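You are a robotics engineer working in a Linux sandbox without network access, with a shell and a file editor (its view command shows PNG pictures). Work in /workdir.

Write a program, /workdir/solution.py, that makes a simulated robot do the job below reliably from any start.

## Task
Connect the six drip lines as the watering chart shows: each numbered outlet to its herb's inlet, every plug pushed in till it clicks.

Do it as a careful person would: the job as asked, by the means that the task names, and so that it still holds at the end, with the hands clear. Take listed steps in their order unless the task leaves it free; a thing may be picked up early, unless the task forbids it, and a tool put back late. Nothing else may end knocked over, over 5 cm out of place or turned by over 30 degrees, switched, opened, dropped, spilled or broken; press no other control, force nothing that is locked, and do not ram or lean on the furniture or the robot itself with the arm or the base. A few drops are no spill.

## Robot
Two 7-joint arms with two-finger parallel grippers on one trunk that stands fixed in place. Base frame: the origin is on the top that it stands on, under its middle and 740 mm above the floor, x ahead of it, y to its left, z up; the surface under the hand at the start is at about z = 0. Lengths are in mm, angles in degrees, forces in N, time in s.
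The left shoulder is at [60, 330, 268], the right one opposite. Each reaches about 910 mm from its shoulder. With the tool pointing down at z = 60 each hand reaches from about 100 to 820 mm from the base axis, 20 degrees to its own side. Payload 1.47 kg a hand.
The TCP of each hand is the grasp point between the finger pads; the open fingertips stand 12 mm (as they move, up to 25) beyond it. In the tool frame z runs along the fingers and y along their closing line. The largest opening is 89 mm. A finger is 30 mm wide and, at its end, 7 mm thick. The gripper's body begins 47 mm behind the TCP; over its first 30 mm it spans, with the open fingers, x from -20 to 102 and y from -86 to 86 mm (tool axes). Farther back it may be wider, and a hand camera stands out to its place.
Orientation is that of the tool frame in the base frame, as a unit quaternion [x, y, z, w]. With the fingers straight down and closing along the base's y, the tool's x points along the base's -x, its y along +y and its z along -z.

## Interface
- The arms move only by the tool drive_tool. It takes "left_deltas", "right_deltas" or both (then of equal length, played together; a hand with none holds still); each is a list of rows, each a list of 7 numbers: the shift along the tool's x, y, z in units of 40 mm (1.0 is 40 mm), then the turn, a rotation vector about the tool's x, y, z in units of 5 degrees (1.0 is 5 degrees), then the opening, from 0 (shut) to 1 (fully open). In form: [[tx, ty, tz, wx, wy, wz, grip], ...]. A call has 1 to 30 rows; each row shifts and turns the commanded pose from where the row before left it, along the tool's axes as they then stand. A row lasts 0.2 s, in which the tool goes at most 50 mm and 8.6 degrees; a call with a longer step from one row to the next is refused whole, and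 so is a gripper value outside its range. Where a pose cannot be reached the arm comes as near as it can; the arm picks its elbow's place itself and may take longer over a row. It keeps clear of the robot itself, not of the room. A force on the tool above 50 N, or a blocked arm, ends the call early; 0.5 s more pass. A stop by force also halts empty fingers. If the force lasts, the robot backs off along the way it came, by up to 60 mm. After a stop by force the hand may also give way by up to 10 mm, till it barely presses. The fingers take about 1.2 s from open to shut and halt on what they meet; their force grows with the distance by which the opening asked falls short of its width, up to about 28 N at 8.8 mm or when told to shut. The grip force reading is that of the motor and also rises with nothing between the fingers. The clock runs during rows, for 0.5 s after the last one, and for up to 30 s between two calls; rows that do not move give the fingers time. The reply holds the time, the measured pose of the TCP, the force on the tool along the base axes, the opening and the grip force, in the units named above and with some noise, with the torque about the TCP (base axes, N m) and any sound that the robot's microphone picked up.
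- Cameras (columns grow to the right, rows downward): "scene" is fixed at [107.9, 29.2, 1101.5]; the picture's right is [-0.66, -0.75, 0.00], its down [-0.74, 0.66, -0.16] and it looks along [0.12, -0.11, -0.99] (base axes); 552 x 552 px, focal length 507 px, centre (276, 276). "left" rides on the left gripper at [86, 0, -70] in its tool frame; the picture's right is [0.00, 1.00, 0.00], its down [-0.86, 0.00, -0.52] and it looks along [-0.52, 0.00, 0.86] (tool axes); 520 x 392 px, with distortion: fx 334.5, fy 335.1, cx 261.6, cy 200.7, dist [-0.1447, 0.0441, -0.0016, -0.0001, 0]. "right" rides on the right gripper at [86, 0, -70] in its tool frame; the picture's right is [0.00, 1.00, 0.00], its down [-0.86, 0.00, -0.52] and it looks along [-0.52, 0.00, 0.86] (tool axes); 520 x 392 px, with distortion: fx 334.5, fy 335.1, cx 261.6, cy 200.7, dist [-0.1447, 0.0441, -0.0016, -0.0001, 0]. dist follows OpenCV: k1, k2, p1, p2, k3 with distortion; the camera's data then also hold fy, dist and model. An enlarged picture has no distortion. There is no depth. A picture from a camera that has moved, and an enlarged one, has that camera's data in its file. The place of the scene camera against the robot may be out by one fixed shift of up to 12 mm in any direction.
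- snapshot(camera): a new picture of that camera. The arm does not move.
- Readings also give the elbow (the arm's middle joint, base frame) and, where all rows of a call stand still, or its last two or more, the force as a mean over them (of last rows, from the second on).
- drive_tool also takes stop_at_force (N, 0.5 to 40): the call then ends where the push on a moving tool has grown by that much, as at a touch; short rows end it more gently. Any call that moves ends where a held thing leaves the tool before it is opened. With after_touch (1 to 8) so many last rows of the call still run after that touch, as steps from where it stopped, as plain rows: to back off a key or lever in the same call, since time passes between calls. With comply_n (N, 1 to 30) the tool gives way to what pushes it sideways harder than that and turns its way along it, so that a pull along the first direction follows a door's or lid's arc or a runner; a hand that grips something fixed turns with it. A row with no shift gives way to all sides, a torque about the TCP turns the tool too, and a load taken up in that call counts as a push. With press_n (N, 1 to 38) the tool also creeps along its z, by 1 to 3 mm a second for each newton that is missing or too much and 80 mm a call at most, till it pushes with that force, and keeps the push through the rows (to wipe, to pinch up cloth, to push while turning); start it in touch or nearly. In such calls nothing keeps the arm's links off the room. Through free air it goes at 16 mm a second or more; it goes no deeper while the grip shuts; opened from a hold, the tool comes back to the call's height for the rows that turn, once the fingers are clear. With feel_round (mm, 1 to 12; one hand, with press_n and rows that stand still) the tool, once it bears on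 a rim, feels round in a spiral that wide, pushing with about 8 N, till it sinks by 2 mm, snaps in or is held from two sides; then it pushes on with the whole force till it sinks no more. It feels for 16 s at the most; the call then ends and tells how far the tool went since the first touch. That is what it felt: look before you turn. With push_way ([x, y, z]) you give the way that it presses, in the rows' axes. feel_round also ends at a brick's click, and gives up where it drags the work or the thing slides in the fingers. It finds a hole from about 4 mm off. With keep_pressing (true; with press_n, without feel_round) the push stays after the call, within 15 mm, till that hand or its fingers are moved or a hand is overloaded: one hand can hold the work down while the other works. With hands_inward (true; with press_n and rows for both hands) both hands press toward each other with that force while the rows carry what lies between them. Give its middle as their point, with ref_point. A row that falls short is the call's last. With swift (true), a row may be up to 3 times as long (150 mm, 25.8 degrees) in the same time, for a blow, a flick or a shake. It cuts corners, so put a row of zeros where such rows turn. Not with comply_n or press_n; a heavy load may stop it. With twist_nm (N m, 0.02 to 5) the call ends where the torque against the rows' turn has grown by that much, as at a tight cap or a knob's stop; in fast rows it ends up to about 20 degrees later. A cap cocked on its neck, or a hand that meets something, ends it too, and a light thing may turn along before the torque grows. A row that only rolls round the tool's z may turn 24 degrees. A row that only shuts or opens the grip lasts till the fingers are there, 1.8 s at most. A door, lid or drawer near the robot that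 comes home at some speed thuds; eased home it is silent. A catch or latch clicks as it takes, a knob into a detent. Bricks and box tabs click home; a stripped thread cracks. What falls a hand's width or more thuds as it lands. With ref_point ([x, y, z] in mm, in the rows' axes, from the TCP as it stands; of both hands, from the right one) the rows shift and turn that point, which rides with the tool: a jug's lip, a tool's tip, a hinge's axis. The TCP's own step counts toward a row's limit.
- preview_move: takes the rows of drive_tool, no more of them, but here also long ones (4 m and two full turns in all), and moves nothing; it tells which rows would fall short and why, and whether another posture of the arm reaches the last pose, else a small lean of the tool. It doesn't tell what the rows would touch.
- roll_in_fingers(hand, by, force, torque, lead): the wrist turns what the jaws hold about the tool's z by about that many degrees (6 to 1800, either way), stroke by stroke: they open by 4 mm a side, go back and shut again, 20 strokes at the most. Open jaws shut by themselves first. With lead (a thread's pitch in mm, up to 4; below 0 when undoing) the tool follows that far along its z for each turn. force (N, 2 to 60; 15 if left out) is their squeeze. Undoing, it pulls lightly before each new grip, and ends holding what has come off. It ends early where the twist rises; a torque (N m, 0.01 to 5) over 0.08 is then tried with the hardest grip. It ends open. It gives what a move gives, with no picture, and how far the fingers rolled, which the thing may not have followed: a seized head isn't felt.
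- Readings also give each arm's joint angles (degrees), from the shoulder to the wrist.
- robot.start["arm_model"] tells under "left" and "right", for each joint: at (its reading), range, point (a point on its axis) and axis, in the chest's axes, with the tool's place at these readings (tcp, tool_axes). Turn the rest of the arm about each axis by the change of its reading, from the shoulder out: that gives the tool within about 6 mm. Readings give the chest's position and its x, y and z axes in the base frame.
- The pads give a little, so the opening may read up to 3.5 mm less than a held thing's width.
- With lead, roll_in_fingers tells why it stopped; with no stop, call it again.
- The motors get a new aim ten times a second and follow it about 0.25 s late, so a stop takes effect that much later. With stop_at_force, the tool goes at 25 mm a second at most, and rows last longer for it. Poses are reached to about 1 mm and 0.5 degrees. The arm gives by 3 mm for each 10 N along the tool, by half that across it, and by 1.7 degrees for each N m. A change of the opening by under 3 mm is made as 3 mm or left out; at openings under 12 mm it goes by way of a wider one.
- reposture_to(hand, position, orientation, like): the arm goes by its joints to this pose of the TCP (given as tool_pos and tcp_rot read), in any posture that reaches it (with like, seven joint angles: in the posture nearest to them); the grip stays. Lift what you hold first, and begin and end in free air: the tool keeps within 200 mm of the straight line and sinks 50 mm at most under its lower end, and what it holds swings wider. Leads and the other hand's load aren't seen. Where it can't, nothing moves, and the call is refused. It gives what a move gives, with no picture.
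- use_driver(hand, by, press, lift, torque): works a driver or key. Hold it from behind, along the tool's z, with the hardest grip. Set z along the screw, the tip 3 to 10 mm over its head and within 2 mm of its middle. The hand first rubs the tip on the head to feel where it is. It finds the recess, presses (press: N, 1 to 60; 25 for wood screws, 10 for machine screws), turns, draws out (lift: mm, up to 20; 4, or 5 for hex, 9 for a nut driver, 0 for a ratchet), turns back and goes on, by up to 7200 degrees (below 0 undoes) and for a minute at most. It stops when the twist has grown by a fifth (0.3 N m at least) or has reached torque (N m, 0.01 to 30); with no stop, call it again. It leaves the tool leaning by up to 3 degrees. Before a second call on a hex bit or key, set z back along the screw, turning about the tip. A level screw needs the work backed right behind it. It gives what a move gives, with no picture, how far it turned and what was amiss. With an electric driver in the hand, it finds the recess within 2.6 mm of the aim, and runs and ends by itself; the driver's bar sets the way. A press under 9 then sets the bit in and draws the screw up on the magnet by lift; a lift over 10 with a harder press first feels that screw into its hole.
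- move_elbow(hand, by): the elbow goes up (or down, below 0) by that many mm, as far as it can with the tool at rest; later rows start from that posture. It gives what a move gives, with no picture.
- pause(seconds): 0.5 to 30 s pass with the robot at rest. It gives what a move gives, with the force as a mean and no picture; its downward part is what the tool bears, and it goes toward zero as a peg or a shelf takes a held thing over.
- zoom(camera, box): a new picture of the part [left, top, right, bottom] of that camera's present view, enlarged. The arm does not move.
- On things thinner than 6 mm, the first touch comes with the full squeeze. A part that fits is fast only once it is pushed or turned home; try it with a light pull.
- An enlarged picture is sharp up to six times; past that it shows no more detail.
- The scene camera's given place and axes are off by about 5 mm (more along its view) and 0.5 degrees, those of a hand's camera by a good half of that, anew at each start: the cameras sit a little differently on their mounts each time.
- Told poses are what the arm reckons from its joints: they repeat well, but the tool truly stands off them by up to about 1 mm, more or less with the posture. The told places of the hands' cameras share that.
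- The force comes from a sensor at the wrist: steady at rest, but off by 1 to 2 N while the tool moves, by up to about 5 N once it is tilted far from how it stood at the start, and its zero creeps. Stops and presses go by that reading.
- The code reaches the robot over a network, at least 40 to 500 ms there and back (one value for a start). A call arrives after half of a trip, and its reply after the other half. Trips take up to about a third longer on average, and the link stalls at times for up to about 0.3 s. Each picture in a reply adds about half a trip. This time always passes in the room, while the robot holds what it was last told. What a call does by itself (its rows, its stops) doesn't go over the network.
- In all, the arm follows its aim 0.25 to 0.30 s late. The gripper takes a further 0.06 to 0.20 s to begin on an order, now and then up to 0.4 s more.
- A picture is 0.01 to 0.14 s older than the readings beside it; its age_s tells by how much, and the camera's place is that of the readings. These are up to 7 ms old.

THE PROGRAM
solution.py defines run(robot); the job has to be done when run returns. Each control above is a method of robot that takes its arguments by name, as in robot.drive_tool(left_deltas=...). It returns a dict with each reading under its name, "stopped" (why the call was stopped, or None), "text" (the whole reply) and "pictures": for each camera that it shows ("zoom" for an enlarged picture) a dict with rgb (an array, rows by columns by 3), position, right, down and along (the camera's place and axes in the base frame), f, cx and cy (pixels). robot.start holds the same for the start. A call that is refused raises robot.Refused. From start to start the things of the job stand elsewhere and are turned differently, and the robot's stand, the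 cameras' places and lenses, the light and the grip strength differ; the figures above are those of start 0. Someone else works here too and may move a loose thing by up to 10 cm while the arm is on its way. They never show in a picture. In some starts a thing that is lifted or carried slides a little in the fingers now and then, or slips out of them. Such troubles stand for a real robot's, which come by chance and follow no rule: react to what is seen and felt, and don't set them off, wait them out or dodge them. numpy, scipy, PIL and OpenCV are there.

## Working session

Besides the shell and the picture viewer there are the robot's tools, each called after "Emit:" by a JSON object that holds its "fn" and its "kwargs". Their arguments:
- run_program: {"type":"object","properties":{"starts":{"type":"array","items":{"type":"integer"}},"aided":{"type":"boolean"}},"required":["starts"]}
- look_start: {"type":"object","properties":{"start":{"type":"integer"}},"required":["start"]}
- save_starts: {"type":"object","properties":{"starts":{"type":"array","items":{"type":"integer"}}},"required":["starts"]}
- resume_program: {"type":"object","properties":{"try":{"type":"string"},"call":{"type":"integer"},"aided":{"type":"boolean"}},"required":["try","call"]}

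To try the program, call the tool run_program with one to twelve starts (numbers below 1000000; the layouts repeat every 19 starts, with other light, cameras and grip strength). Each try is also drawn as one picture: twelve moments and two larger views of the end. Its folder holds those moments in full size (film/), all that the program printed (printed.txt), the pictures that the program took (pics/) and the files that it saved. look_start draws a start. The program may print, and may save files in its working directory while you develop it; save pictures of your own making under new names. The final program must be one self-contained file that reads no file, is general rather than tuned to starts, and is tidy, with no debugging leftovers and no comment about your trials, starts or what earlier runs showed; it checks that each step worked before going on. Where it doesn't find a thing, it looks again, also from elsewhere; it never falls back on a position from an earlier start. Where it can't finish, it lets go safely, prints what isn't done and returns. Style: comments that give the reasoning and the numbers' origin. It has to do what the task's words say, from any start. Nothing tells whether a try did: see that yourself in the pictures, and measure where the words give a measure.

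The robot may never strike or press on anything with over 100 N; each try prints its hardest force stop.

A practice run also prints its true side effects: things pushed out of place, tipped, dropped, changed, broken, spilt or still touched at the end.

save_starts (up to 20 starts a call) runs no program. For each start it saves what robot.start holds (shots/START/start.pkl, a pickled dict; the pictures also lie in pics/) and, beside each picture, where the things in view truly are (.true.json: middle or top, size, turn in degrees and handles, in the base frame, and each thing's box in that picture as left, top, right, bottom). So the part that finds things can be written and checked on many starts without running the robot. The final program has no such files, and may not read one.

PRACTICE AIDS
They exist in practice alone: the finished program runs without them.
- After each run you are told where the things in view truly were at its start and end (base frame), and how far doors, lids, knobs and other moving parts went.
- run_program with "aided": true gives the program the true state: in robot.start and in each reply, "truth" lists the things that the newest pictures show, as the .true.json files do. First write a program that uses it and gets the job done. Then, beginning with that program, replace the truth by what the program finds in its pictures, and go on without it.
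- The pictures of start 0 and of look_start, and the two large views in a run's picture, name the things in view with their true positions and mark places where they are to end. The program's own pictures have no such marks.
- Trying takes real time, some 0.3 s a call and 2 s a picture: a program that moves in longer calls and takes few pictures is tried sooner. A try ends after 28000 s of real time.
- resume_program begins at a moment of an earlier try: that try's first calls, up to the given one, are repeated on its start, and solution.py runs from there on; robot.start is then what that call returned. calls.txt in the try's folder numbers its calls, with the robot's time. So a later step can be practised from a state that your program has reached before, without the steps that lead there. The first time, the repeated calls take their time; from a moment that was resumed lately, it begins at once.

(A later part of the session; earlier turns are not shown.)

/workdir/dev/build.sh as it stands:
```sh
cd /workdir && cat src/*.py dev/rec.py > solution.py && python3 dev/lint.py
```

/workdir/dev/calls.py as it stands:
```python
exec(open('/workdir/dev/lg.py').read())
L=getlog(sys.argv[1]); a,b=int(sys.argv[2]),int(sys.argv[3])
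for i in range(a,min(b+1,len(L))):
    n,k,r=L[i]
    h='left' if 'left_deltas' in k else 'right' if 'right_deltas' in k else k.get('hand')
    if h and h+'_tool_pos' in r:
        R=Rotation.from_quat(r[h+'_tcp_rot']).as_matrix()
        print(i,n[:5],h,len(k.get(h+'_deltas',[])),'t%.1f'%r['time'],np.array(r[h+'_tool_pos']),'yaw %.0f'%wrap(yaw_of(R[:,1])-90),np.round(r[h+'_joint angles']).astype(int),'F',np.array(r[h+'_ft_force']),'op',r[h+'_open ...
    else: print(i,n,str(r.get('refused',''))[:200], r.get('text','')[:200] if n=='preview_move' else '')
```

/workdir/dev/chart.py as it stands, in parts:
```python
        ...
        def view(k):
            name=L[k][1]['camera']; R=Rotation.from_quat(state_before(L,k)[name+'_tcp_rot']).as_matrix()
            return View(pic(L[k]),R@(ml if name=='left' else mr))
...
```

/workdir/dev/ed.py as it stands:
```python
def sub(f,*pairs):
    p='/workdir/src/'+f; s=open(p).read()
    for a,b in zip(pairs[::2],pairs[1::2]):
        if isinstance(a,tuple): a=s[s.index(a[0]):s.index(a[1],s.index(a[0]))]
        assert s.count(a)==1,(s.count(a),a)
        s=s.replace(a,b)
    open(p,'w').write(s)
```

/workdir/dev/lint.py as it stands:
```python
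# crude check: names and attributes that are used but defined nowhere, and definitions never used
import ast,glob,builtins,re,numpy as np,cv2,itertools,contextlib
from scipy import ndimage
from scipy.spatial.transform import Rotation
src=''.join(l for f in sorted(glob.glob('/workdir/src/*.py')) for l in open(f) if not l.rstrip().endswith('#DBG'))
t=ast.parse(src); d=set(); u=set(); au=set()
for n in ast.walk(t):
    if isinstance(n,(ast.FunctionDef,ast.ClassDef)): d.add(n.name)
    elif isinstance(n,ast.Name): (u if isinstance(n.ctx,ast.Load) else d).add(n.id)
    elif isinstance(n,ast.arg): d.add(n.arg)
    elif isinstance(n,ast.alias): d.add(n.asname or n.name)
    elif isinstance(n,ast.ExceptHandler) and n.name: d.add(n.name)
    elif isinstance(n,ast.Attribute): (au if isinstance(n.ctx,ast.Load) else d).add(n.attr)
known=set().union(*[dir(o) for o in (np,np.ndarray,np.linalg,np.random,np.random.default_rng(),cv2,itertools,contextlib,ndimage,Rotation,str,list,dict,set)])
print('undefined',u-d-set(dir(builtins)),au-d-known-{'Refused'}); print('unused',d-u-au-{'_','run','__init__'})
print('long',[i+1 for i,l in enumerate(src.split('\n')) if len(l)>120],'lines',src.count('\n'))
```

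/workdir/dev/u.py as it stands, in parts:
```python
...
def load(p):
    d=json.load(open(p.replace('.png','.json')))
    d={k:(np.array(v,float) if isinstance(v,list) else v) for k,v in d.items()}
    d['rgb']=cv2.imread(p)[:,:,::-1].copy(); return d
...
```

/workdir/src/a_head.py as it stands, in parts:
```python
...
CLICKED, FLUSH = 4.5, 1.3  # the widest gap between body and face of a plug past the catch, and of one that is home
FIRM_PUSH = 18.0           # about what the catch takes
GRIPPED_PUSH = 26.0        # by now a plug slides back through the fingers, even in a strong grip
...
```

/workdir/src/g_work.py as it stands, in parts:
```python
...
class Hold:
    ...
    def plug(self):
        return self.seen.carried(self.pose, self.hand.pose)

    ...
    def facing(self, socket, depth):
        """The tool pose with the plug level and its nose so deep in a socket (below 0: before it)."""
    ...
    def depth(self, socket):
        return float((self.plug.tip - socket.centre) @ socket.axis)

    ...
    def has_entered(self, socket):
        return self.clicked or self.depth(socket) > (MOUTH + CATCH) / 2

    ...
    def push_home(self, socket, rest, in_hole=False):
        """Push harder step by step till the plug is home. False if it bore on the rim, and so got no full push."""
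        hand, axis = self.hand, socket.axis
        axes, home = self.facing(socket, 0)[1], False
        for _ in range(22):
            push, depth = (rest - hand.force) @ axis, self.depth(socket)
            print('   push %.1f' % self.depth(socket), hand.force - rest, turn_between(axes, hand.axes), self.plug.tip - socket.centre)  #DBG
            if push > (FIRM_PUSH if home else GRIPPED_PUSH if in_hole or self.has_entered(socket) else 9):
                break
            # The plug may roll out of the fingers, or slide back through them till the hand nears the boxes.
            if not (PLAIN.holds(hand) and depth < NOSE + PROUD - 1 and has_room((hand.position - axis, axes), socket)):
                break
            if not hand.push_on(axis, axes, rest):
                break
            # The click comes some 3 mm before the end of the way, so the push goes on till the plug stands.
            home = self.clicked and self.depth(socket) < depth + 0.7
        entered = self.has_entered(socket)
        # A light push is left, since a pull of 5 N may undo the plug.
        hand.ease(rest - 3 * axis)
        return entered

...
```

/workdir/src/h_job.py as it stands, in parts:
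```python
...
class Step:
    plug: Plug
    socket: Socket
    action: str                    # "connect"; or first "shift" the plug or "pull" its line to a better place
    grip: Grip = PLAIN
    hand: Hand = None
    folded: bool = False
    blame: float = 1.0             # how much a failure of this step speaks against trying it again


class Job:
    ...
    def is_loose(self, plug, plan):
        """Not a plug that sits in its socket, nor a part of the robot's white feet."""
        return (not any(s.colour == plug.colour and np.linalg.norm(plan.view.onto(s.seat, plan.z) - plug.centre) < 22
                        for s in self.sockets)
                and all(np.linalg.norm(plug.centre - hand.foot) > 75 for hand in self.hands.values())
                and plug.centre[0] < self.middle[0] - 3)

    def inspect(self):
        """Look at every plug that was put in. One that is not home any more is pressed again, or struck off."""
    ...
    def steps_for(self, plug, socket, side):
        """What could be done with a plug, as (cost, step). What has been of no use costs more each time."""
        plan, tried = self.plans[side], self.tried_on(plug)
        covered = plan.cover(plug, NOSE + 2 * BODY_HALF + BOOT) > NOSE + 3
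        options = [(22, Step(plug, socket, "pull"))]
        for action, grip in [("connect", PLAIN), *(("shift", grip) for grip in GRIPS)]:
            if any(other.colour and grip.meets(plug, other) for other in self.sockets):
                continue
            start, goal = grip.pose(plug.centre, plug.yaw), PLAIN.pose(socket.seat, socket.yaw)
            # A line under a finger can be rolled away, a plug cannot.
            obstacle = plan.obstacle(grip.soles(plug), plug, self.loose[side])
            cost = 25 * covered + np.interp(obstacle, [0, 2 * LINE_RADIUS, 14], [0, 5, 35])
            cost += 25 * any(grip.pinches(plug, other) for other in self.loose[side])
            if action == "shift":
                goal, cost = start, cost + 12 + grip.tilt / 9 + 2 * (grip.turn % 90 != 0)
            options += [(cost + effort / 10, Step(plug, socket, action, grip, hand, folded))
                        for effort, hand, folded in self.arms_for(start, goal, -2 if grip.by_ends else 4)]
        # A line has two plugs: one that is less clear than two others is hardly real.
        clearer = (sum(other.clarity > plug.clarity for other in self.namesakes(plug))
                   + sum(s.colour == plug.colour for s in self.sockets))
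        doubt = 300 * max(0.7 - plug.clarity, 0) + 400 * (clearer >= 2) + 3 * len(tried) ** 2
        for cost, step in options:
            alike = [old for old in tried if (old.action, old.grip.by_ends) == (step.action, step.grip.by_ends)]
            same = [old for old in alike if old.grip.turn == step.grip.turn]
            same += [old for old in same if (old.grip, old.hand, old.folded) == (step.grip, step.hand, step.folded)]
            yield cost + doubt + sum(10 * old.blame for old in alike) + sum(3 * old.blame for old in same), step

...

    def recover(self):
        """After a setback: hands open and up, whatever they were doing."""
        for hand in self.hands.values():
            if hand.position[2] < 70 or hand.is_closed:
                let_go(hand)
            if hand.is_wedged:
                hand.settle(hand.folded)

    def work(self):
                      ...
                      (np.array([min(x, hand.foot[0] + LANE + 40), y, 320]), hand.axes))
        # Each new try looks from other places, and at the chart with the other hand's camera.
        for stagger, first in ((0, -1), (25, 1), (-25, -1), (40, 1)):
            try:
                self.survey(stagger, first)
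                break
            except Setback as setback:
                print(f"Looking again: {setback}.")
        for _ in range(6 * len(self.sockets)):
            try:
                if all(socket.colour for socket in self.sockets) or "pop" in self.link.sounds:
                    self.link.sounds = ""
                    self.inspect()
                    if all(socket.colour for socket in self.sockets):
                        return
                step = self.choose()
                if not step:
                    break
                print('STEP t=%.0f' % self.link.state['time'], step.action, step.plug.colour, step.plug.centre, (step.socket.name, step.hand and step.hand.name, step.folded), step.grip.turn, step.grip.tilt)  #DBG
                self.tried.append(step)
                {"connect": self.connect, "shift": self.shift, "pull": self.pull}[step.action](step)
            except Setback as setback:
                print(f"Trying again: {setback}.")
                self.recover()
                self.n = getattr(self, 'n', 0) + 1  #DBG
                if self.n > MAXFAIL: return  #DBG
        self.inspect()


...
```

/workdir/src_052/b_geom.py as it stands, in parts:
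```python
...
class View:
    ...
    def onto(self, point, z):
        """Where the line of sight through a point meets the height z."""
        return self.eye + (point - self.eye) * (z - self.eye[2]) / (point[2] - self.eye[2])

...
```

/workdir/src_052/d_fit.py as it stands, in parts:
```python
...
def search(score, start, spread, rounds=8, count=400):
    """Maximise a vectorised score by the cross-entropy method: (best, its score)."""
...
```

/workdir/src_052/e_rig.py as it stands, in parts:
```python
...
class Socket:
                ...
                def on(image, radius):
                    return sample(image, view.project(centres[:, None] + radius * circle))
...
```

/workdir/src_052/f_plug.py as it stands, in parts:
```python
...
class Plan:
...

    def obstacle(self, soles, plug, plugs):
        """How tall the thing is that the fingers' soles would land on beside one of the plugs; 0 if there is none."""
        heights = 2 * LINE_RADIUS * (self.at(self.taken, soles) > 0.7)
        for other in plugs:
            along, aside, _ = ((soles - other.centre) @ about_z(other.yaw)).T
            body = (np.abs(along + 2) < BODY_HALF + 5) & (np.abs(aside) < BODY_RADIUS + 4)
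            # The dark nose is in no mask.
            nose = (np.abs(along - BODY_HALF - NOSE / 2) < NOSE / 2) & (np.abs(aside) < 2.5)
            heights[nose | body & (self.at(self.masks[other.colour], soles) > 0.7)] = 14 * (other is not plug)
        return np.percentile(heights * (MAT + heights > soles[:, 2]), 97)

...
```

View /workdir/pics/a.png

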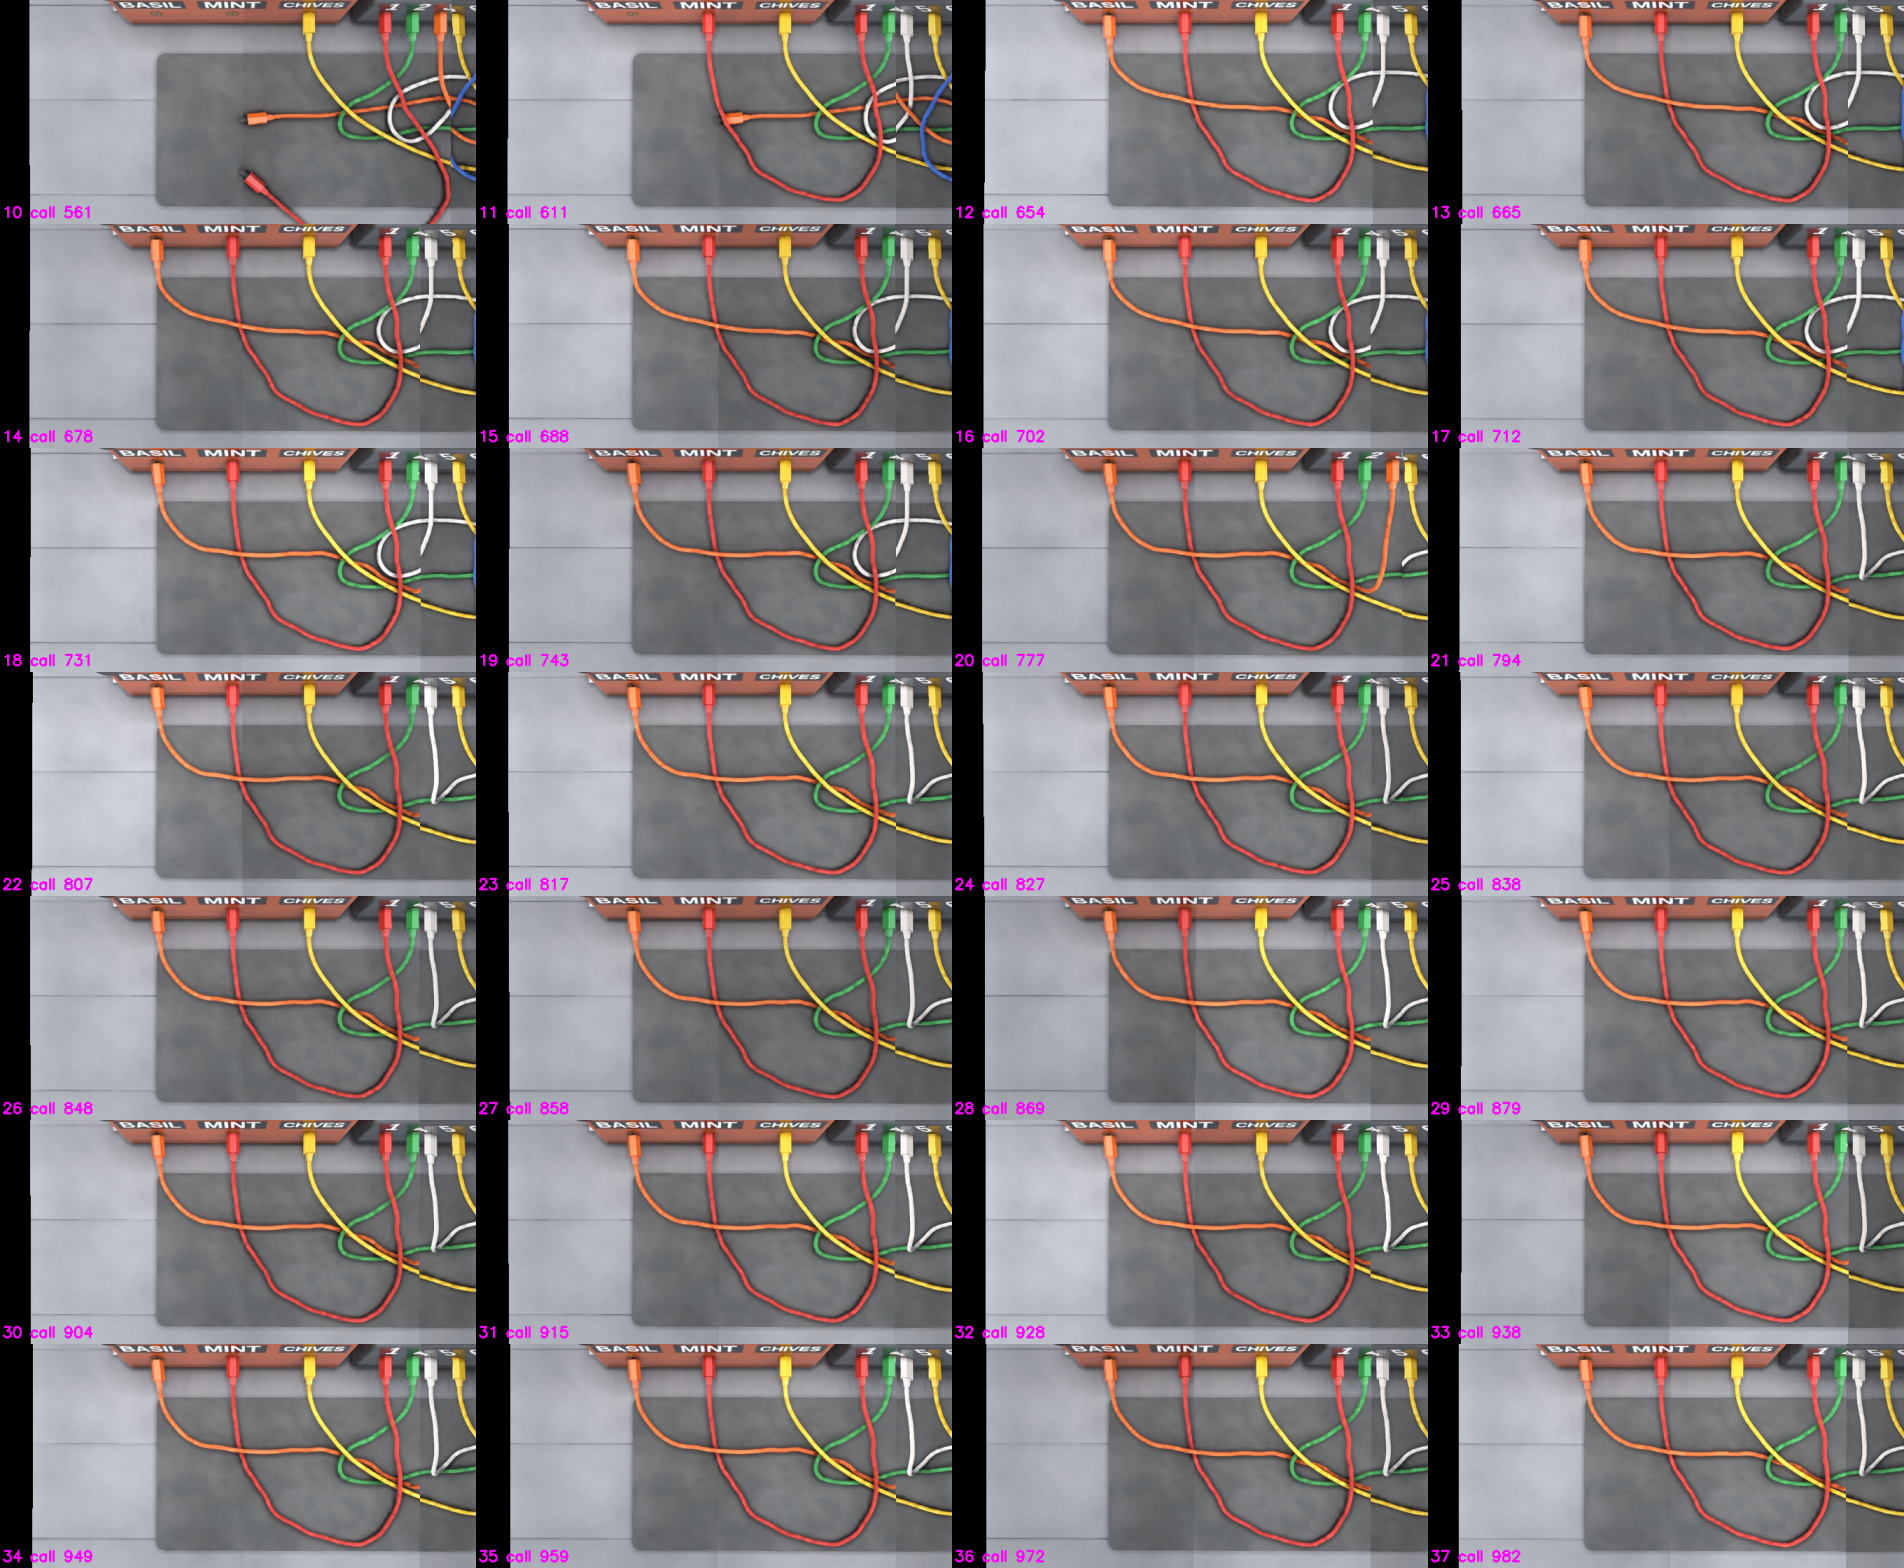

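```bash
cd /workdir && ls runs/052_start177/pics | grep png | awk -F_ '$1>=611 && $1<=680' | sort -n | tr '\n' ' '; python3 - <<'EOF'
import glob,os,cv2,numpy as np,json
key=lambda f:int(os.path.basename(f).split('_')[0])
F=[f for f in sorted(glob.glob('/workdir/runs/052_start177/pics/*_zoom.png'),key=key) if 611<=key(f)<=700]
F=[f for f in F if (lambda d:(d['camera'] if isinstance(d.get('camera'),dict) else d)['position'][2])(json.load(open(f[:-3]+'json')))<470][:9]
ims=[]
for f in F:
    im=cv2.resize(cv2.imread(f),(520,392)); cv2.putText(im,str(key(f)),(3,380),0,0.8,(255,0,255),2); ims.append(im)
while len(ims)%3: ims.append(0*ims[0])
cv2.imwrite('/workdir/pics/a.png',np.vstack([np.hstack(ims[i:i+3]) for i in range(0,len(ims),3)]))
EOF
python3 - <<'EOF'
import glob,os
key=lambda f:int(os.path.basename(f).split('_')[0])
Z=sorted(map(key,glob.glob('/workdir/runs/052_start177/pics/*_zoom.png')))
C=[l.split() for l in open('/workdir/runs/052_start177/calls.txt') if l[0].isdigit()]
zc=[int(c[0]) for c in C if c[3]=='zoom']; print(len(Z),len(zc)); m=dict(zip(zc,Z))
a=[c for c in zc if m[c]==611][0]; b=[c for c in zc if m[c]==654][0]
print(' | '.join('%s %.1f %s%s'%(C[i][0],float(C[i][1])-float(C[i-1][1]),C[i][3][:5],m.get(i+1,'')) for i in range(a,b)))
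EOF
```

```text
611_zoom.png 612_zoom.png 615_zoom.png 616_zoom.png 619_zoom.png 622_zoom.png 632_zoom.png 634_zoom.png 636_zoom.png 654_zoom.png 655_zoom.png 658_zoom.png 659_zoom.png 663_zoom.png 665_zoom.png 666_zoom.png 669_zoom.png 670_zoom.png 673_zoom.png 678_zoom.png 679_zoom.png 312 312
561 0.3 zoom612 | 562 2.6 drive | 563 2.4 drive | 564 0.2 zoom615 | 565 0.4 zoom616 | 566 3.6 drive | 567 3.3 drive | 568 0.2 zoom619 | 569 0.6 previ | 570 3.5 drive | 571 0.2 zoom622 | 572 1.8 drive | 573 2.5 drive | 574 1.7 drive | 575 0.9 drive | 576 1.9 drive | 577 1.8 drive | 578 7.0 drive | 579 1.5 drive | 580 0.2 zoom632 | 581 1.7 drive | 582 0.2 zoom634 | 583 1.5 drive | 584 0.2 zoom636 | 585 1.3 drive | 586 1.9 drive | 587 1.1 drive | 588 1.4 drive | 589 1.1 drive | 590 1.2 drive | 591 1.1 drive | 592 1.3 drive | 593 2.1 drive | 594 1.0 drive | 595 2.3 drive | 596 1.9 drive | 597 1.2 drive | 598 1.3 drive | 599 1.3 drive | 600 1.6 drive | 601 6.0 drive | 602 0.2 zoom654
```

View /workdir/pics/a.png

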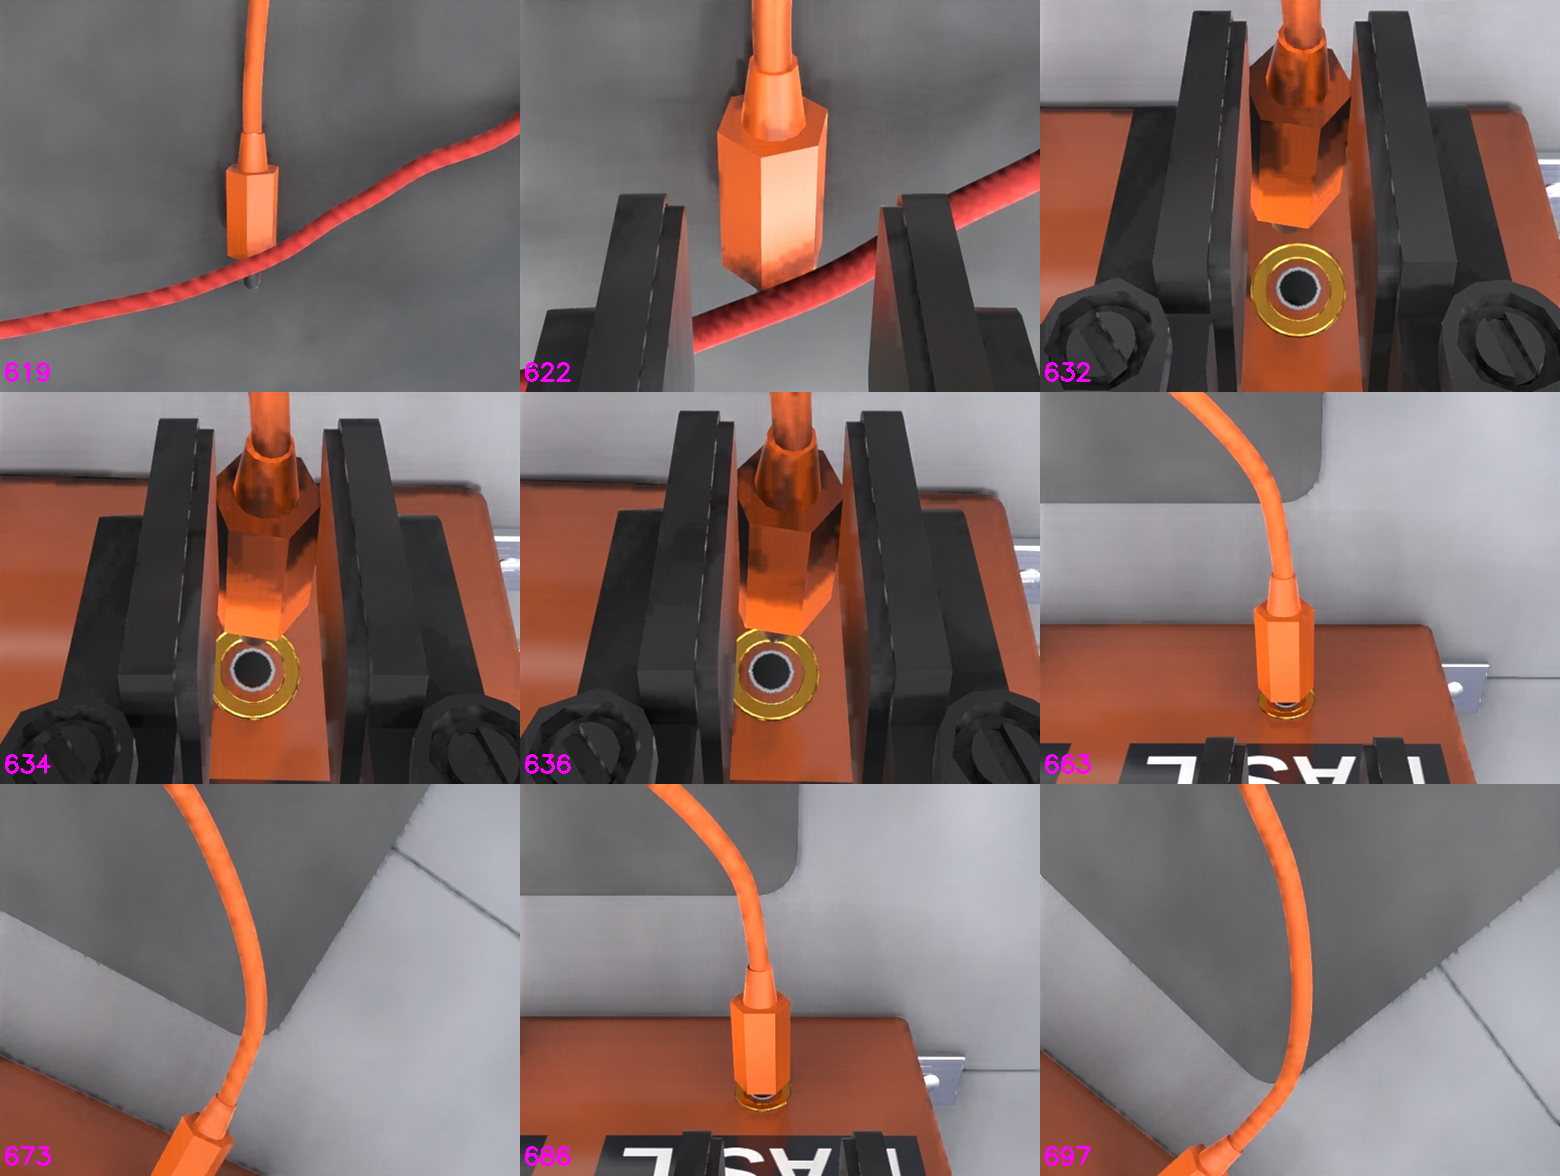

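```bash
cd /workdir && cat > /tmp/g5.py <<'EOF'
import re,glob,sys
R=[]
for r in sys.argv[1:]:
  for f in sorted(glob.glob(f'/workdir/runs/{r}_start*/printed.txt')):
    seq=None
    for l in open(f):
        if 'entered' in l: seq=None
        if 'heard snap' in l and seq is None: seq=[]
        k=re.search(r'push ([\d.-]+) \[\s*([-\d.]+)',l)
        if k and seq is not None: seq.append((float(k.group(1)),-float(k.group(2))))
        k=re.search(r'seated\?.*gap ([-\d.]+) ([-\d.]+)',l)
        if k and seq:
            R.append((seq,float(k.group(2)),f.split('/')[3])); seq=None
print(len(R))
# first reading after the click with at least 15 N, and how far the hand went on from there while not sliding
for seq,gap,f in R:
    i=next((i for i,(d,p) in enumerate(seq) if p>15),None)
    if i is None: continue
    adv=seq[-1][0]-seq[i][0]
    if adv>1.2 or gap>1.3: print(f,' '.join('%.1f/%d'%s for s in seq),'gap',gap)
EOF
python3 /tmp/g5.py 039 043 044 050
```

```text
549
039_start129 13.1/20 14.0/22 gap 4.7
039_start130 12.7/16 14.1/18 gap 0.0
039_start132 12.7/18 14.0/20 gap 0.5
039_start132 14.4/14 14.6/17 14.7/23 gap 2.9
039_start134 12.2/15 13.3/16 13.4/25 gap 0.5
039_start136 12.6/16 13.9/19 gap 0.2
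043_start154 14.4/14 14.4/18 gap 5.5
043_start155 11.9/16 13.3/16 13.3/19 gap 0.4
043_start157 12.7/15 14.2/18 14.2/22 gap 0.4
043_start159 12.1/17 12.9/19 13.7/24 14.3/26 gap 0.5
043_start168 13.7/10 13.7/18 gap 5.7
044_start120 11.4/16 12.8/19 13.0/23 gap 5.6
044_start141 12.9/15 17.0/21 17.1/25 gap 0.6
044_start141 11.8/16 13.4/18 13.5/20 gap 0.5
044_start151 14.8/15 16.1/18 16.1/21 gap 0.3
044_start153 13.3/15 14.2/19 14.7/24 gap 0.3
044_start153 11.9/15 13.3/17 13.3/21 gap 0.6
044_start168 12.3/13 12.3/18 gap 5.6
044_start168 12.0/15 13.5/15 13.5/18 gap 0.2
050_start131 12.5/9 13.8/11 13.8/15 14.0/17 15.0/21 16.4/21 18.2/22 20.2/23 gap 0.3
050_start131 13.0/9 13.3/14 13.5/17 14.4/20 17.2/19 gap 0.6
050_start131 18.7/15 19.7/21 22.7/21 gap 0.5
050_start138 15.1/19 16.4/22 gap 0.7
050_start138 17.0/17 18.6/22 gap 0.6
050_start141 13.7/14 14.0/17 14.9/20 17.4/20 19.2/20 21.2/20 22.8/22 gap 0.0
050_start152 13.3/9 13.7/13 13.8/17 14.8/20 16.5/20 18.8/21 21.3/20 gap 0.0
050_start152 11.8/15 13.0/16 13.6/19 gap 0.0
050_start152 13.4/15 14.3/20 20.1/14 gap 0.0
050_start152 13.0/9 14.2/12 14.3/17 15.2/19 17.2/19 19.1/20 21.3/20 gap 0.7
050_start153 14.6/11 14.5/14 15.5/18 17.0/20 18.7/20 21.0/20 23.3/21 gap 0.0
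050_start153 14.0/15 15.3/18 16.9/20 18.0/20 gap 0.6
050_start157 14.7/18 16.0/21 17.2/21 19.5/22 21.5/23 gap 0.0
050_start157 13.5/16 14.2/21 15.4/21 17.5/22 19.7/23 gap 0.5
050_start159 13.0/13 13.3/16 14.0/20 16.3/20 18.1/20 gap 9.9
050_start160 17.5/16 18.6/19 20.5/21 gap 4.8
050_start160 23.2/17 gap 1.9
050_start160 12.9/15 14.3/17 14.4/22 gap 0.4
050_start160 13.8/11 13.9/14 14.1/17 15.0/20 17.0/20 19.0/21 21.3/21 22.4/23 gap 0.0
050_start160 16.2/18 18.2/19 gap 0.4
050_start160 13.2/10 13.3/15 13.8/16 15.1/20 17.2/19 gap 0.6
050_start164 13.3/9 14.2/11 14.3/15 15.7/19 17.4/19 18.0/21 gap 0.0
050_start164 13.2/13 13.3/17 14.1/20 15.7/20 gap 0.2
050_start164 12.7/10 14.0/11 14.1/15 15.0/18 16.8/20 19.3/11 gap 0.0
050_start168 13.5/10 13.5/14 14.0/19 gap 6.0
```

```bash
cd /workdir && cat > /tmp/e.py <<'EOF'
exec(open('/workdir/dev/ed.py').read())
sub('g_work.py', '''        axes, home = self.facing(socket, 0)[1], False
''','''        axes, firm_steps = self.facing(socket, 0)[1], 0
''',
'''            if push > (FIRM_PUSH if home else GRIPPED_PUSH if in_hole or self.has_entered(socket) else 9):
''','''            # The click comes some 3 mm before the end of the way, hence two firm steps from there on.
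            firm_steps += self.clicked and push > FIRM_PUSH
            if firm_steps == 2 or push > (GRIPPED_PUSH if in_hole or self.has_entered(socket) else 9):
''',
'''            # The click comes some 3 mm before the end of the way, so the push goes on till the plug stands.
            home = self.clicked and self.depth(socket) < depth + 0.7
''','')
sub('a_head.py','''FIRM_PUSH = 18.0           # about what the catch takes''','''FIRM_PUSH = 15.0           # a plug's friction in its socket is 5 to 15 N''')
sub('f_plug.py','''    def obstacle(self, soles, plug, plugs):
''','''    def shows_in(self, plug, socket):
        """Whether a plug is seen where one in that socket would be."""
        return np.linalg.norm(self.view.onto(socket.seat, self.z) - plug.centre) < 22

    def obstacle(self, soles, plug, plugs):
''')
sub('h_job.py','''        return (not any(s.colour == plug.colour and np.linalg.norm(plan.view.onto(s.seat, plan.z) - plug.centre) < 22
                        for s in self.sockets)
''','''        return (not any(socket.colour == plug.colour and plan.shows_in(plug, socket) for socket in self.sockets)
''',
'''    action: str                    # "connect"; or first "shift" the plug or "pull" its line to a better place
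''','''    action: str                    # "connect" or "finish"; or first "shift" the plug or "pull" its line elsewhere
''',
'''        options = [(22, Step(plug, socket, "pull"))]
''','''        options = [(22, Step(plug, socket, "pull"))]
        if plan.shows_in(plug, socket) and plug.axis @ socket.axis > 0.9:
            options.append((-10, Step(plug, socket, "finish")))
''',
'''    def recover(self):
''','''    def finish(self, step):
        """Press a plug home that seems to hang in its socket, if a closer look bears that out."""
        step.socket.colour = step.plug.colour
        self.inspect()

    def recover(self):
''',
'''                {"connect": self.connect, "shift": self.shift, "pull": self.pull}[step.action](step)
''','''                getattr(self, step.action)(step)
''')
EOF
python3 /tmp/e.py; sh dev/build.sh; cat dev/mkgo.py; sed -n '/def push_home/,/def aim/p' src/g_work.py
```

```text
undefined set() set()
unused {'connect', 'finish'}
long [] lines 1751
# dev/mkgo.py y:colour ... : harness that surveys anew, takes these sockets as filled, and goes on with the job
import sys
F={int(a.split(':')[0]):a.split(':')[1] for a in sys.argv[1:]}
mid=int(input())
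open('/workdir/dev/t_go.py','w').write(f'''
def _survey(self, stagger, first):
    for side in (1, -1):
        hand = self.use(side); own = []
        for y in (535, 380, 225, 70):
            aim = np.array([440, side * y, 230]); yaw = side * max(side * yaw_of(aim - hand.foot) + 5, 0)
            hand.travel(hand.pose_for_eye(aim - 200 * heading(yaw), attitude(yaw, 22))); own.append(hand.snapshot())
        hand.mount_error = mount_error(hand.camera, own); print('mount', hand.mount_error)
    ys = [390, 290, 190, 90, 54, 18, -18, -54, -90, -190, -290, -390]
    S = self.sockets = [Socket(np.array([439.5, {mid} + y, 42.3]), heading(0), f'socket {{{mid} + y}}', abs(y) < 100) for y in ys]
    for a, b in ((3, 1), (4, 9), (5, 0), (6, 11), (7, 2), (8, 10)): S[a].partner, S[b].partner = S[b], S[a]
    for s in S: s.colour = {F}.get(int(s.centre[1]))
    self.middle = np.array([439.5, {mid}, 42.3])
Job.survey = _survey
''')
    def push_home(self, socket, rest, in_hole=False):
        """Push harder step by step till the plug is home. False if it bore on the rim, and so got no full push."""
        hand, axis = self.hand, socket.axis
        axes, firm_steps = self.facing(socket, 0)[1], 0
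        for _ in range(22):
            push, depth = (rest - hand.force) @ axis, self.depth(socket)
            print('   push %.1f' % self.depth(socket), hand.force - rest, turn_between(axes, hand.axes), self.plug.tip - socket.centre)  #DBG
            # The click comes some 3 mm before the end of the way, hence two firm steps from there on.
            firm_steps += self.clicked and push > FIRM_PUSH
            if firm_steps == 2 or push > (GRIPPED_PUSH if in_hole or self.has_entered(socket) else 9):
                break
            # The plug may roll out of the fingers, or slide back through them till the hand nears the boxes.
            if not (PLAIN.holds(hand) and depth < NOSE + PROUD - 1 and has_room((hand.position - axis, axes), socket)):
                break
            if not hand.push_on(axis, axes, rest):
                break
        entered = self.has_entered(socket)
        # A light push is left, since a pull of 5 N may undo the plug.
        hand.ease(rest - 3 * axis)
        return entered

    def aim(self, socket):
```

```bash
cd /workdir && cat > /tmp/e.py <<'EOF'
exec(open('/workdir/dev/ed.py').read())
sub('h_job.py','''                getattr(self, step.action)(step)
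''','''                actions[step.action](step)
''','''        for _ in range(6 * len(self.sockets)):
''','''        actions = {"connect": self.connect, "finish": self.finish, "shift": self.shift, "pull": self.pull}
        for _ in range(6 * len(self.sockets)):
''')
EOF
python3 /tmp/e.py; sh dev/build.sh; echo 40 | python3 dev/mkgo.py 330:red 230:yellow 130:red 94:green 58:orange 22:white -14:yellow -50:blue -150:green -250:blue -350:white; cat dev/t_go.py >> solution.py
```

```text
undefined set() set()
unused set()
long [] lines 1752
```

Emit:
{"fn": "resume_program", "kwargs": {"try": "052_start177", "call": 601, "aided": true}}

```text
start 177: the program ran to its end; ended at 1444 s after 196 calls; force stops 1, the hardest at 50 N; side effects: none; picture: runs/053_start177/film.png
truly, at the start (base frame, mm): red drip line middle [205.0, 5.0, 5.0]; red plug middle [205.0, 312.0, 9.0], turned -113.0 degrees; red plug middle [205.0, -302.0, 9.0], turned -46.0 degrees; blue drip line middle [228.0, 92.0, 5.0]; blue plug middle [236.0, 399.0, 9.0], turned -141.0 degrees; blue plug middle [220.0, -215.0, 9.0], turned -97.0 degrees; yellow drip line middle [266.0, -12.0, 5.0]; yellow plug middle [279.0, 295.0, 9.0], turned -43.0 degrees; yellow plug middle [254.0, -319.0, 9.0], turned -112.0 degrees; green drip line middle [301.0, 66.0, 5.0]; green plug middle [306.0, 373.0, 9.0], turned -77.0 degrees; green plug middle [296.0, -241.0, 9.0], turned -79.0 degrees; orange drip line middle [330.0, -5.0, 5.0]; orange plug middle [321.0, 302.0, 9.0], turned -39.0 degrees; orange plug middle [340.0, -312.0, 9.0], turned -108.0 degrees; white drip line middle [359.0, 62.0, 5.0]
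truly, at the end (base frame, mm): red drip line middle [280.0, 202.0, 19.0]; red plug middle [428.0, 330.0, 42.0], turned 74.0 degrees; red plug middle [428.0, 130.0, 42.0], turned 25.0 degrees; blue drip line middle [353.0, -224.0, 21.0]; blue plug middle [428.0, -50.0, 42.0], turned 154.0 degrees; blue plug middle [428.0, -251.0, 42.0], turned 92.0 degrees; yellow drip line middle [300.0, 52.0, 24.0]; yellow plug middle [428.0, 230.0, 42.0], turned -90.0 degrees; yellow plug middle [428.0, -15.0, 42.0], turned -109.0 degrees; green drip line middle [321.0, 32.0, 20.0]; green plug middle [428.0, 94.0, 42.0], turned -66.0 degrees; green plug middle [428.0, -150.0, 42.0], turned -89.0 degrees; orange drip line middle [327.0, 212.0, 33.0]; orange plug middle [428.0, 429.0, 43.0], turned 91.0 degrees; orange plug middle [428.0, 58.0, 42.0], turned -74.0 degrees; white drip line middle [339.0, -123.0, 29.0]
```

```bash
cd /workdir; grep -vE "hop|^ *$" runs/053_start177/printed.txt | cut -c1-170 | head -120; python3 dev/calls.py 053_start177 0 196 | grep -B4 -A2 "its limit" | cut -c1-300
```

```text
[13] mount [-2.7 -1.8  4.3]
[22] mount [-2.7  2.2  4.2]
[26] loose 1 o(424,434|0 0.88 0)
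[30] loose -1 w(339,-234|-96 0.78 0)
[30] STEP t=1116 finish orange [424. 434.   9.] ('socket 430', None, False) 0 7.0
[33] seated? socket 430 orange [-5.8 -2.1 -0.7] clarity 3.55 gap 5.6 4.9 edge 0.5
[35] seated? socket 430 orange [-4.9 -1.6 -1.7] clarity 3.45 gap 5.5 4.9 edge 2.2
[37] touched [2.7 0.  0.2] [-0.5  0.   1.2] True
[38] wiped [  2.4   0.2 -41.4] [0.2 0.1 1.5] False
[40] behind [-48.3  -0.2  14.5] 9.5 [ 0.5 -0.4  0.2]
[40]    press [-48.3  -0.2  14.5] 9.5 [0. 0. 0.]
[41]    press [-47.2  -0.1  14.7] 9.5 [-0.1 -0.1 -0.1]
[42]    press [-44.7   0.1  14.1] 9.5 [-4.3 -1.4  1.2]
[43]    press [-44.4  -0.3  14.1] 9.5 [-6.7  0.5  0.6]
[44]    press [-44.2  -0.1  14.1] 9.5 [-13.8   0.6   4.4]
[45]    press [-44.2  -0.3  14. ] 9.5 [-18.   -1.3   5.3]
[46]    press [-43.9  -0.2  14.5] 9.5 [-21.8   0.8   6.5]
[47] heard snap
[47]    press [-40.5   0.1  15.7] 9.5 [-17.9   0.8   2.7]
[48]    press [-40.4   0.2  15.7] 9.5 [-23.    0.3   5.5]
[49]    press [-40.3   0.   15.8] 9.5 [-27.    0.9   5.6]
[50]    press [-40.2   0.2  16.1] 9.5 [-31.5   1.    4.1]
[51]    press [-40.2   0.2  16.1] 9.5 [-36.8   1.2   6. ]
[52] back [-41.9   0.7  22.1] 10.1 [-1.5 -1.7 -1.5]
[55] seated? socket 430 orange [-0.3 -1.9 -0. ] clarity 3.36 gap 0.8 0.5 edge 2.1
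[55] seated? socket 330 red [-1.3 -1.4 -0.7] clarity 2.97 gap 1.9 9.9 edge 0.5
[57] seated? socket 330 red [-0.8 -1.3 -0.2] clarity 2.97 gap 0.7 0.1 edge 2.2
[57] seated? socket 230 yellow [-1.8 -1.3 -0.1] clarity 3.31 gap 1.9 0.0 edge 1.5
[59] seated? socket 130 red [-2.3 -1.6  2.3] clarity 3.29 gap 0.2 0.0 edge 2.0
[59] seated? socket 94 green [-0.9 -0.9 -0.5] clarity 2.86 gap 1.3 0.5 edge 2.2
[59] seated? socket 58 orange [-2.  -0.6  1.7] clarity 3.48 gap 0.3 0.0 edge 1.9
[62] seated? socket 22 white [ 0.1 -0.1 -0.2] clarity 4.18 gap 0.1 0.4 edge 2.2
[62] seated? socket -14 yellow [ 0.2 -0.6 -0.2] clarity 3.62 gap -0.4 0.1 edge 2.3
[62] seated? socket -50 blue [ 1.4  0.2 -0.7] clarity 3.27 gap -0.5 0.8 edge 1.8
[64] seated? socket -150 green [-0.6 -0.1 -0.1] clarity 3.09 gap 0.5 0.0 edge 0.8
[64] seated? socket -250 blue [ 0.  -0.2 -0.1] clarity 3.39 gap 0.3 9.9 edge 0.5
[70] loose 1 
[74] loose -1 w(338,-234|-96 0.75 0)
[74] STEP t=1208 connect white [ 338. -234.    9.] ('socket -350', 'right', False) 0 7.0
[76] close [ 339.2 -239.1    9.7] yaw -92.1 pitch 0.0 roll -6.1 clarity 4.21 
[79] pick [ 339.4 -239.2    9.5] yaw -92.2 pitch 0.2 roll -5.9 clarity 4.15 lean 0 [  3.9 -12.2  20.7 160.8  -3.7  33.7 -60.6] 
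[81]    down [ 0.5 -0.1 -0.7] [-2.4  1.2  0.3] True
[83] shut 15.7 [-1.9  0.6  4.8] 28.6 None
[84] aloft 15.7 16.3
[87] ring [-1.4  1.1  0.3] clarity 1.49 [  23.4  -12.4  -30.7  163.1  -16.3   21.6 -171.8]
[87] in hand [-0.8  1.1  0.1] tip [-1.1  1.5 -4.2] yaw 1.0 pitch -10.0 roll -4.0 clarity 2.51 opening 15.7 
[89] ring [ 5.6  1.5 -0.9] clarity 0.42 [  17.4  -13.8  -30.9  170.6  -32.2    6.  -161.5]
[89] in hand [ 1.3 -0.1  0.3] tip [ 1.3 -0.   0.2] yaw 0.2 pitch -0.2 roll -2.4 clarity 2.44 opening 15.7 
[91] entered 2.1 [ 2.1  0.5 -1.5] [-8.5  4.  -0.6] False
[91]    push 2.1 [-6.4  1.6  0.2] [ 0.   0.4 -0.1] [ 2.1  0.5 -1.5]
[92]    push 2.2 [-11.3   0.    0.6] [-0.1  0.5  0. ] [ 2.2  0.9 -2.6]
[93] corrected 0.8
[94] felt 6.6 [ 6.6  3.8 -2.5] [-8.9  1.9 -2.8] None
[94]    push 6.6 [-6.8 -0.5 -2. ] [-1.2  0.4  0.4] [ 6.6  3.8 -2.5]
[95]    push 7.3 [-10.7   0.4   0.5] [-0.3  0.3  0.1] [ 7.3  3.3 -3.5]
[96]    push 8.2 [-11.9   0.1  -1.5] [-0.2  0.3  0. ] [ 8.2  3.5 -4.5]
[97]    push 9.1 [-13.   -0.9  -3.6] [ 0.3  0.  -0. ] [ 9.1  3.3 -5.1]
[98]    push 11.7 [-13.6   0.2  -3.3] [0.  0.2 0. ] [11.7  3.1 -6.5]
[99]    push 13.8 [-14.7  -0.1  -3.3] [0.  0.2 0. ] [13.8  3.2 -7.5]
[100]    push 15.4 [-16.1  -0.3  -4. ] [-0.1 -0.2  0.1] [15.4  3.1 -7.7]
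[101]    push 17.3 [-20.5   0.8  -0.1] [ 0.1 -0.2 -0.6] [17.3  3.1 -9. ]
[102]    push 17.6 [-27.1   1.1   3.5] [-0.2 -0.1  0. ] [17.6  3.3 -9.3]
[103] clicked False True depth 17.6 [17.6  3.6 -2.1] [-3.2  1.4  0. ]
[106] lodged? [1.9 3.9 2.2]
[109] ring [ 2.   0.  -0.5] clarity 0.69 [  16.7  -14.2  -31.   171.1  -34.6    5.6 -159.2]
[109] in hand [-0.6 -0.6  2.2] tip [-0.6 -1.5  3.5] yaw -1.9 pitch 3.1 roll 19.6 clarity 2.29 opening 14.0 
[111] ring [ 1.9  0.2 -1.2] clarity 0.64 [  25.7  -14.4  -38.4  168.3  -32.1   11.3 -162.8]
[111] in hand [-6.2  0.8  0.3] tip [-6.9  2.   5.9] yaw 3.0 pitch 13.0 roll -29.5 clarity 2.29 opening 14.0 
[113] ring [-15.4   1.2   7.9] clarity 0.61 [  32.4  -11.9  -41.3  164.1  -22.8   17.3 -165.4]
[113] in hand [ 0.8 -0.1 -0.8] tip [-0.1  0.3  3.2] yaw 1.0 pitch 9.5 roll -29.5 clarity 2.74 opening 14.0 
[116] laid [ 1.5  0.1 11.1] 13.7
[118] Trying again: the white plug sits badly in the fingers.
[121] loose -1 w(353,-289|-55 0.98 0)
[125] loose 1 
[125] STEP t=1303 connect white [ 353. -289.    9.] ('socket -350', 'right', False) 0 7.0
[128] close [ 351.8 -288.8   18. ] yaw -57.9 pitch 16.0 roll 17.3 clarity 4.50 
[131] pick [ 352.1 -289.2   18.2] yaw -57.6 pitch 22.7 roll 17.3 clarity 4.37 lean 0 [ 39.9 -20.8 -30.8 165.4 -31.1  33.9 -85.2] 
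[133]    down [ 0.7 -0.4 -2.8] [-2.3  1.4 -0.9] False
[135] shut 15.1 [-1.9  1.6 -0.8] 30.9 None
[136] aloft 15.1 18.3
[139] ring [-0.2  0.4  0.5] clarity 2.20 [  58.8  -16.4  -68.   158.3  -31.5   29.2 -160.6]
[139] in hand [0.1 1.  0.3] tip [ 0.2  1.  -0.3] yaw 0.1 pitch -1.3 roll 19.8 clarity 2.96 opening 14.8 
[142] laid [ 0.3  0.9 -0.2] 14.8
[144] Trying again: the white plug sits badly in the fingers.
[145] heard thud
[147] loose -1 w(325,-360|-48 0.96 0)
[151] loose 1 
[151] STEP t=1350 connect white [ 325. -360.    9.] ('socket -350', 'right', False) 0 7.0
[154] close [ 323.4 -359.2   10.8] yaw -46.0 pitch 8.5 roll -0.4 clarity 4.32 
[157] pick [ 323.8 -358.9   10.6] yaw -47.2 pitch 8.6 roll 0.3 clarity 3.35 lean 0 [ 41.1 -39.2 -55.1 171.4 -57.3  43.5 -95.7] 
[159]    down [-0.   0.4  1.6] [-2.4  1.3 -0.6] True
[161] shut 16.0 [-7.2  1.7  9.5] 29.9 None
[162] aloft 16.0 17.1
[165] ring [ 0.8 -0.2 -0.6] clarity 2.10 [  64.3  -35.3  -76.9  158.5  -58.6   39.4 -142.4]
[165] in hand [1.  0.6 0.7] tip [1.  0.2 0.8] yaw -0.7 pitch 0.4 roll 3.8 clarity 2.71 opening 16.0 
[167] entered 4.5 [ 4.5  0.1 -0.4] [-3.3  2.1 -2.4] False
[167]    push 4.5 [-1.5 -0.3 -1.2] [ 0.3  0.1 -0.3] [ 4.5  0.1 -0.4]
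[168]    push 7.3 [-3.1 -0.6  1.1] [-0.2  0.  -0.2] [ 7.3  0.1 -0.8]
[169]    push 8.2 [-4.7  0.2  0. ] [0.2 0.  0.2] [ 8.2  0.4 -0.3]
[170]    push 9.6 [-8.4 -0.2  1.2] [-0.2  0.4  0.2] [ 9.6  0.2 -0.7]
[171]    push 12.0 [-8.8  0.3  2. ] [ 0.1  0.  -0.3] [12.   0.3 -0.7]
[172] heard snap
[172]    push 14.0 [-8.2 -0.4 -1.2] [0. 0. 0.] [14.   0.2 -0.6]
[173]    push 14.1 [-14.5  -0.7   2.5] [0.  0.4 0.2] [14.1  0.2 -1.2]
[174]    push 14.6 [-18.3  -0.6   3.9] [-0.2  0.4  0.1] [14.6  0.3 -1.6]
[175]    push 15.6 [-20.   -1.3   0.9] [-0.1  0.2 -0.3] [15.6  0.5 -1.8]
[178] clicked True True depth 15.7 [15.7  0.5 -1.1] [-2.7  1.1 -3.1]
[181] seated? socket -350 white [ 1.8 -0.2 -0.9] clarity 3.70 gap -0.9 0.3 edge 2.6
[184] seated? socket 430 orange [-1.4 -1.6  0.4] clarity 3.31 gap 1.5 0.0 edge 0.9
[186] seated? socket 430 orange [-1.  -1.9  0.1] clarity 3.24 gap 1.3 0.5 edge 2.2
[186] seated? socket 330 red [-1.4 -1.2 -0.4] clarity 3.08 gap 1.8 9.9 edge 0.5
[188] seated? socket 330 red [-0.7 -1.4 -0.6] clarity 2.91 gap 1.3 0.7 edge 2.2
[188] seated? socket 230 yellow [-1.8 -1.1  0. ] clarity 3.39 gap 1.9 0.0 edge 1.6
[190] seated? socket 130 red [-1.6 -1.7  1.5] clarity 3.35 gap 0.0 0.0 edge 1.8
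[190] seated? socket 94 green [-0.6 -1.  -0.8] clarity 2.95 gap 1.3 0.5 edge 2.3
[190] seated? socket 58 orange [-1.7 -0.9  1.5] clarity 3.55 gap 0.1 0.0 edge 1.7
[193] seated? socket 22 white [-0.3 -0.1  0. ] clarity 3.98 gap 0.4 0.5 edge 2.2
[193] seated? socket -14 yellow [-0.6 -0.3  1.3] clarity 3.53 gap -1.3 0.0 edge 1.0
[193] seated? socket -50 blue [ 1.  -0.  -0.5] clarity 3.12 gap -0.3 0.8 edge 1.5
[195] seated? socket -150 green [-0.3 -0.2 -0.5] clarity 3.04 gap 0.5 0.0 edge 0.8
```

```bash
cd /workdir && cp -r src src_054 && sh dev/build.sh
```

```text
undefined set() set()
unused set()
long [] lines 1752
```

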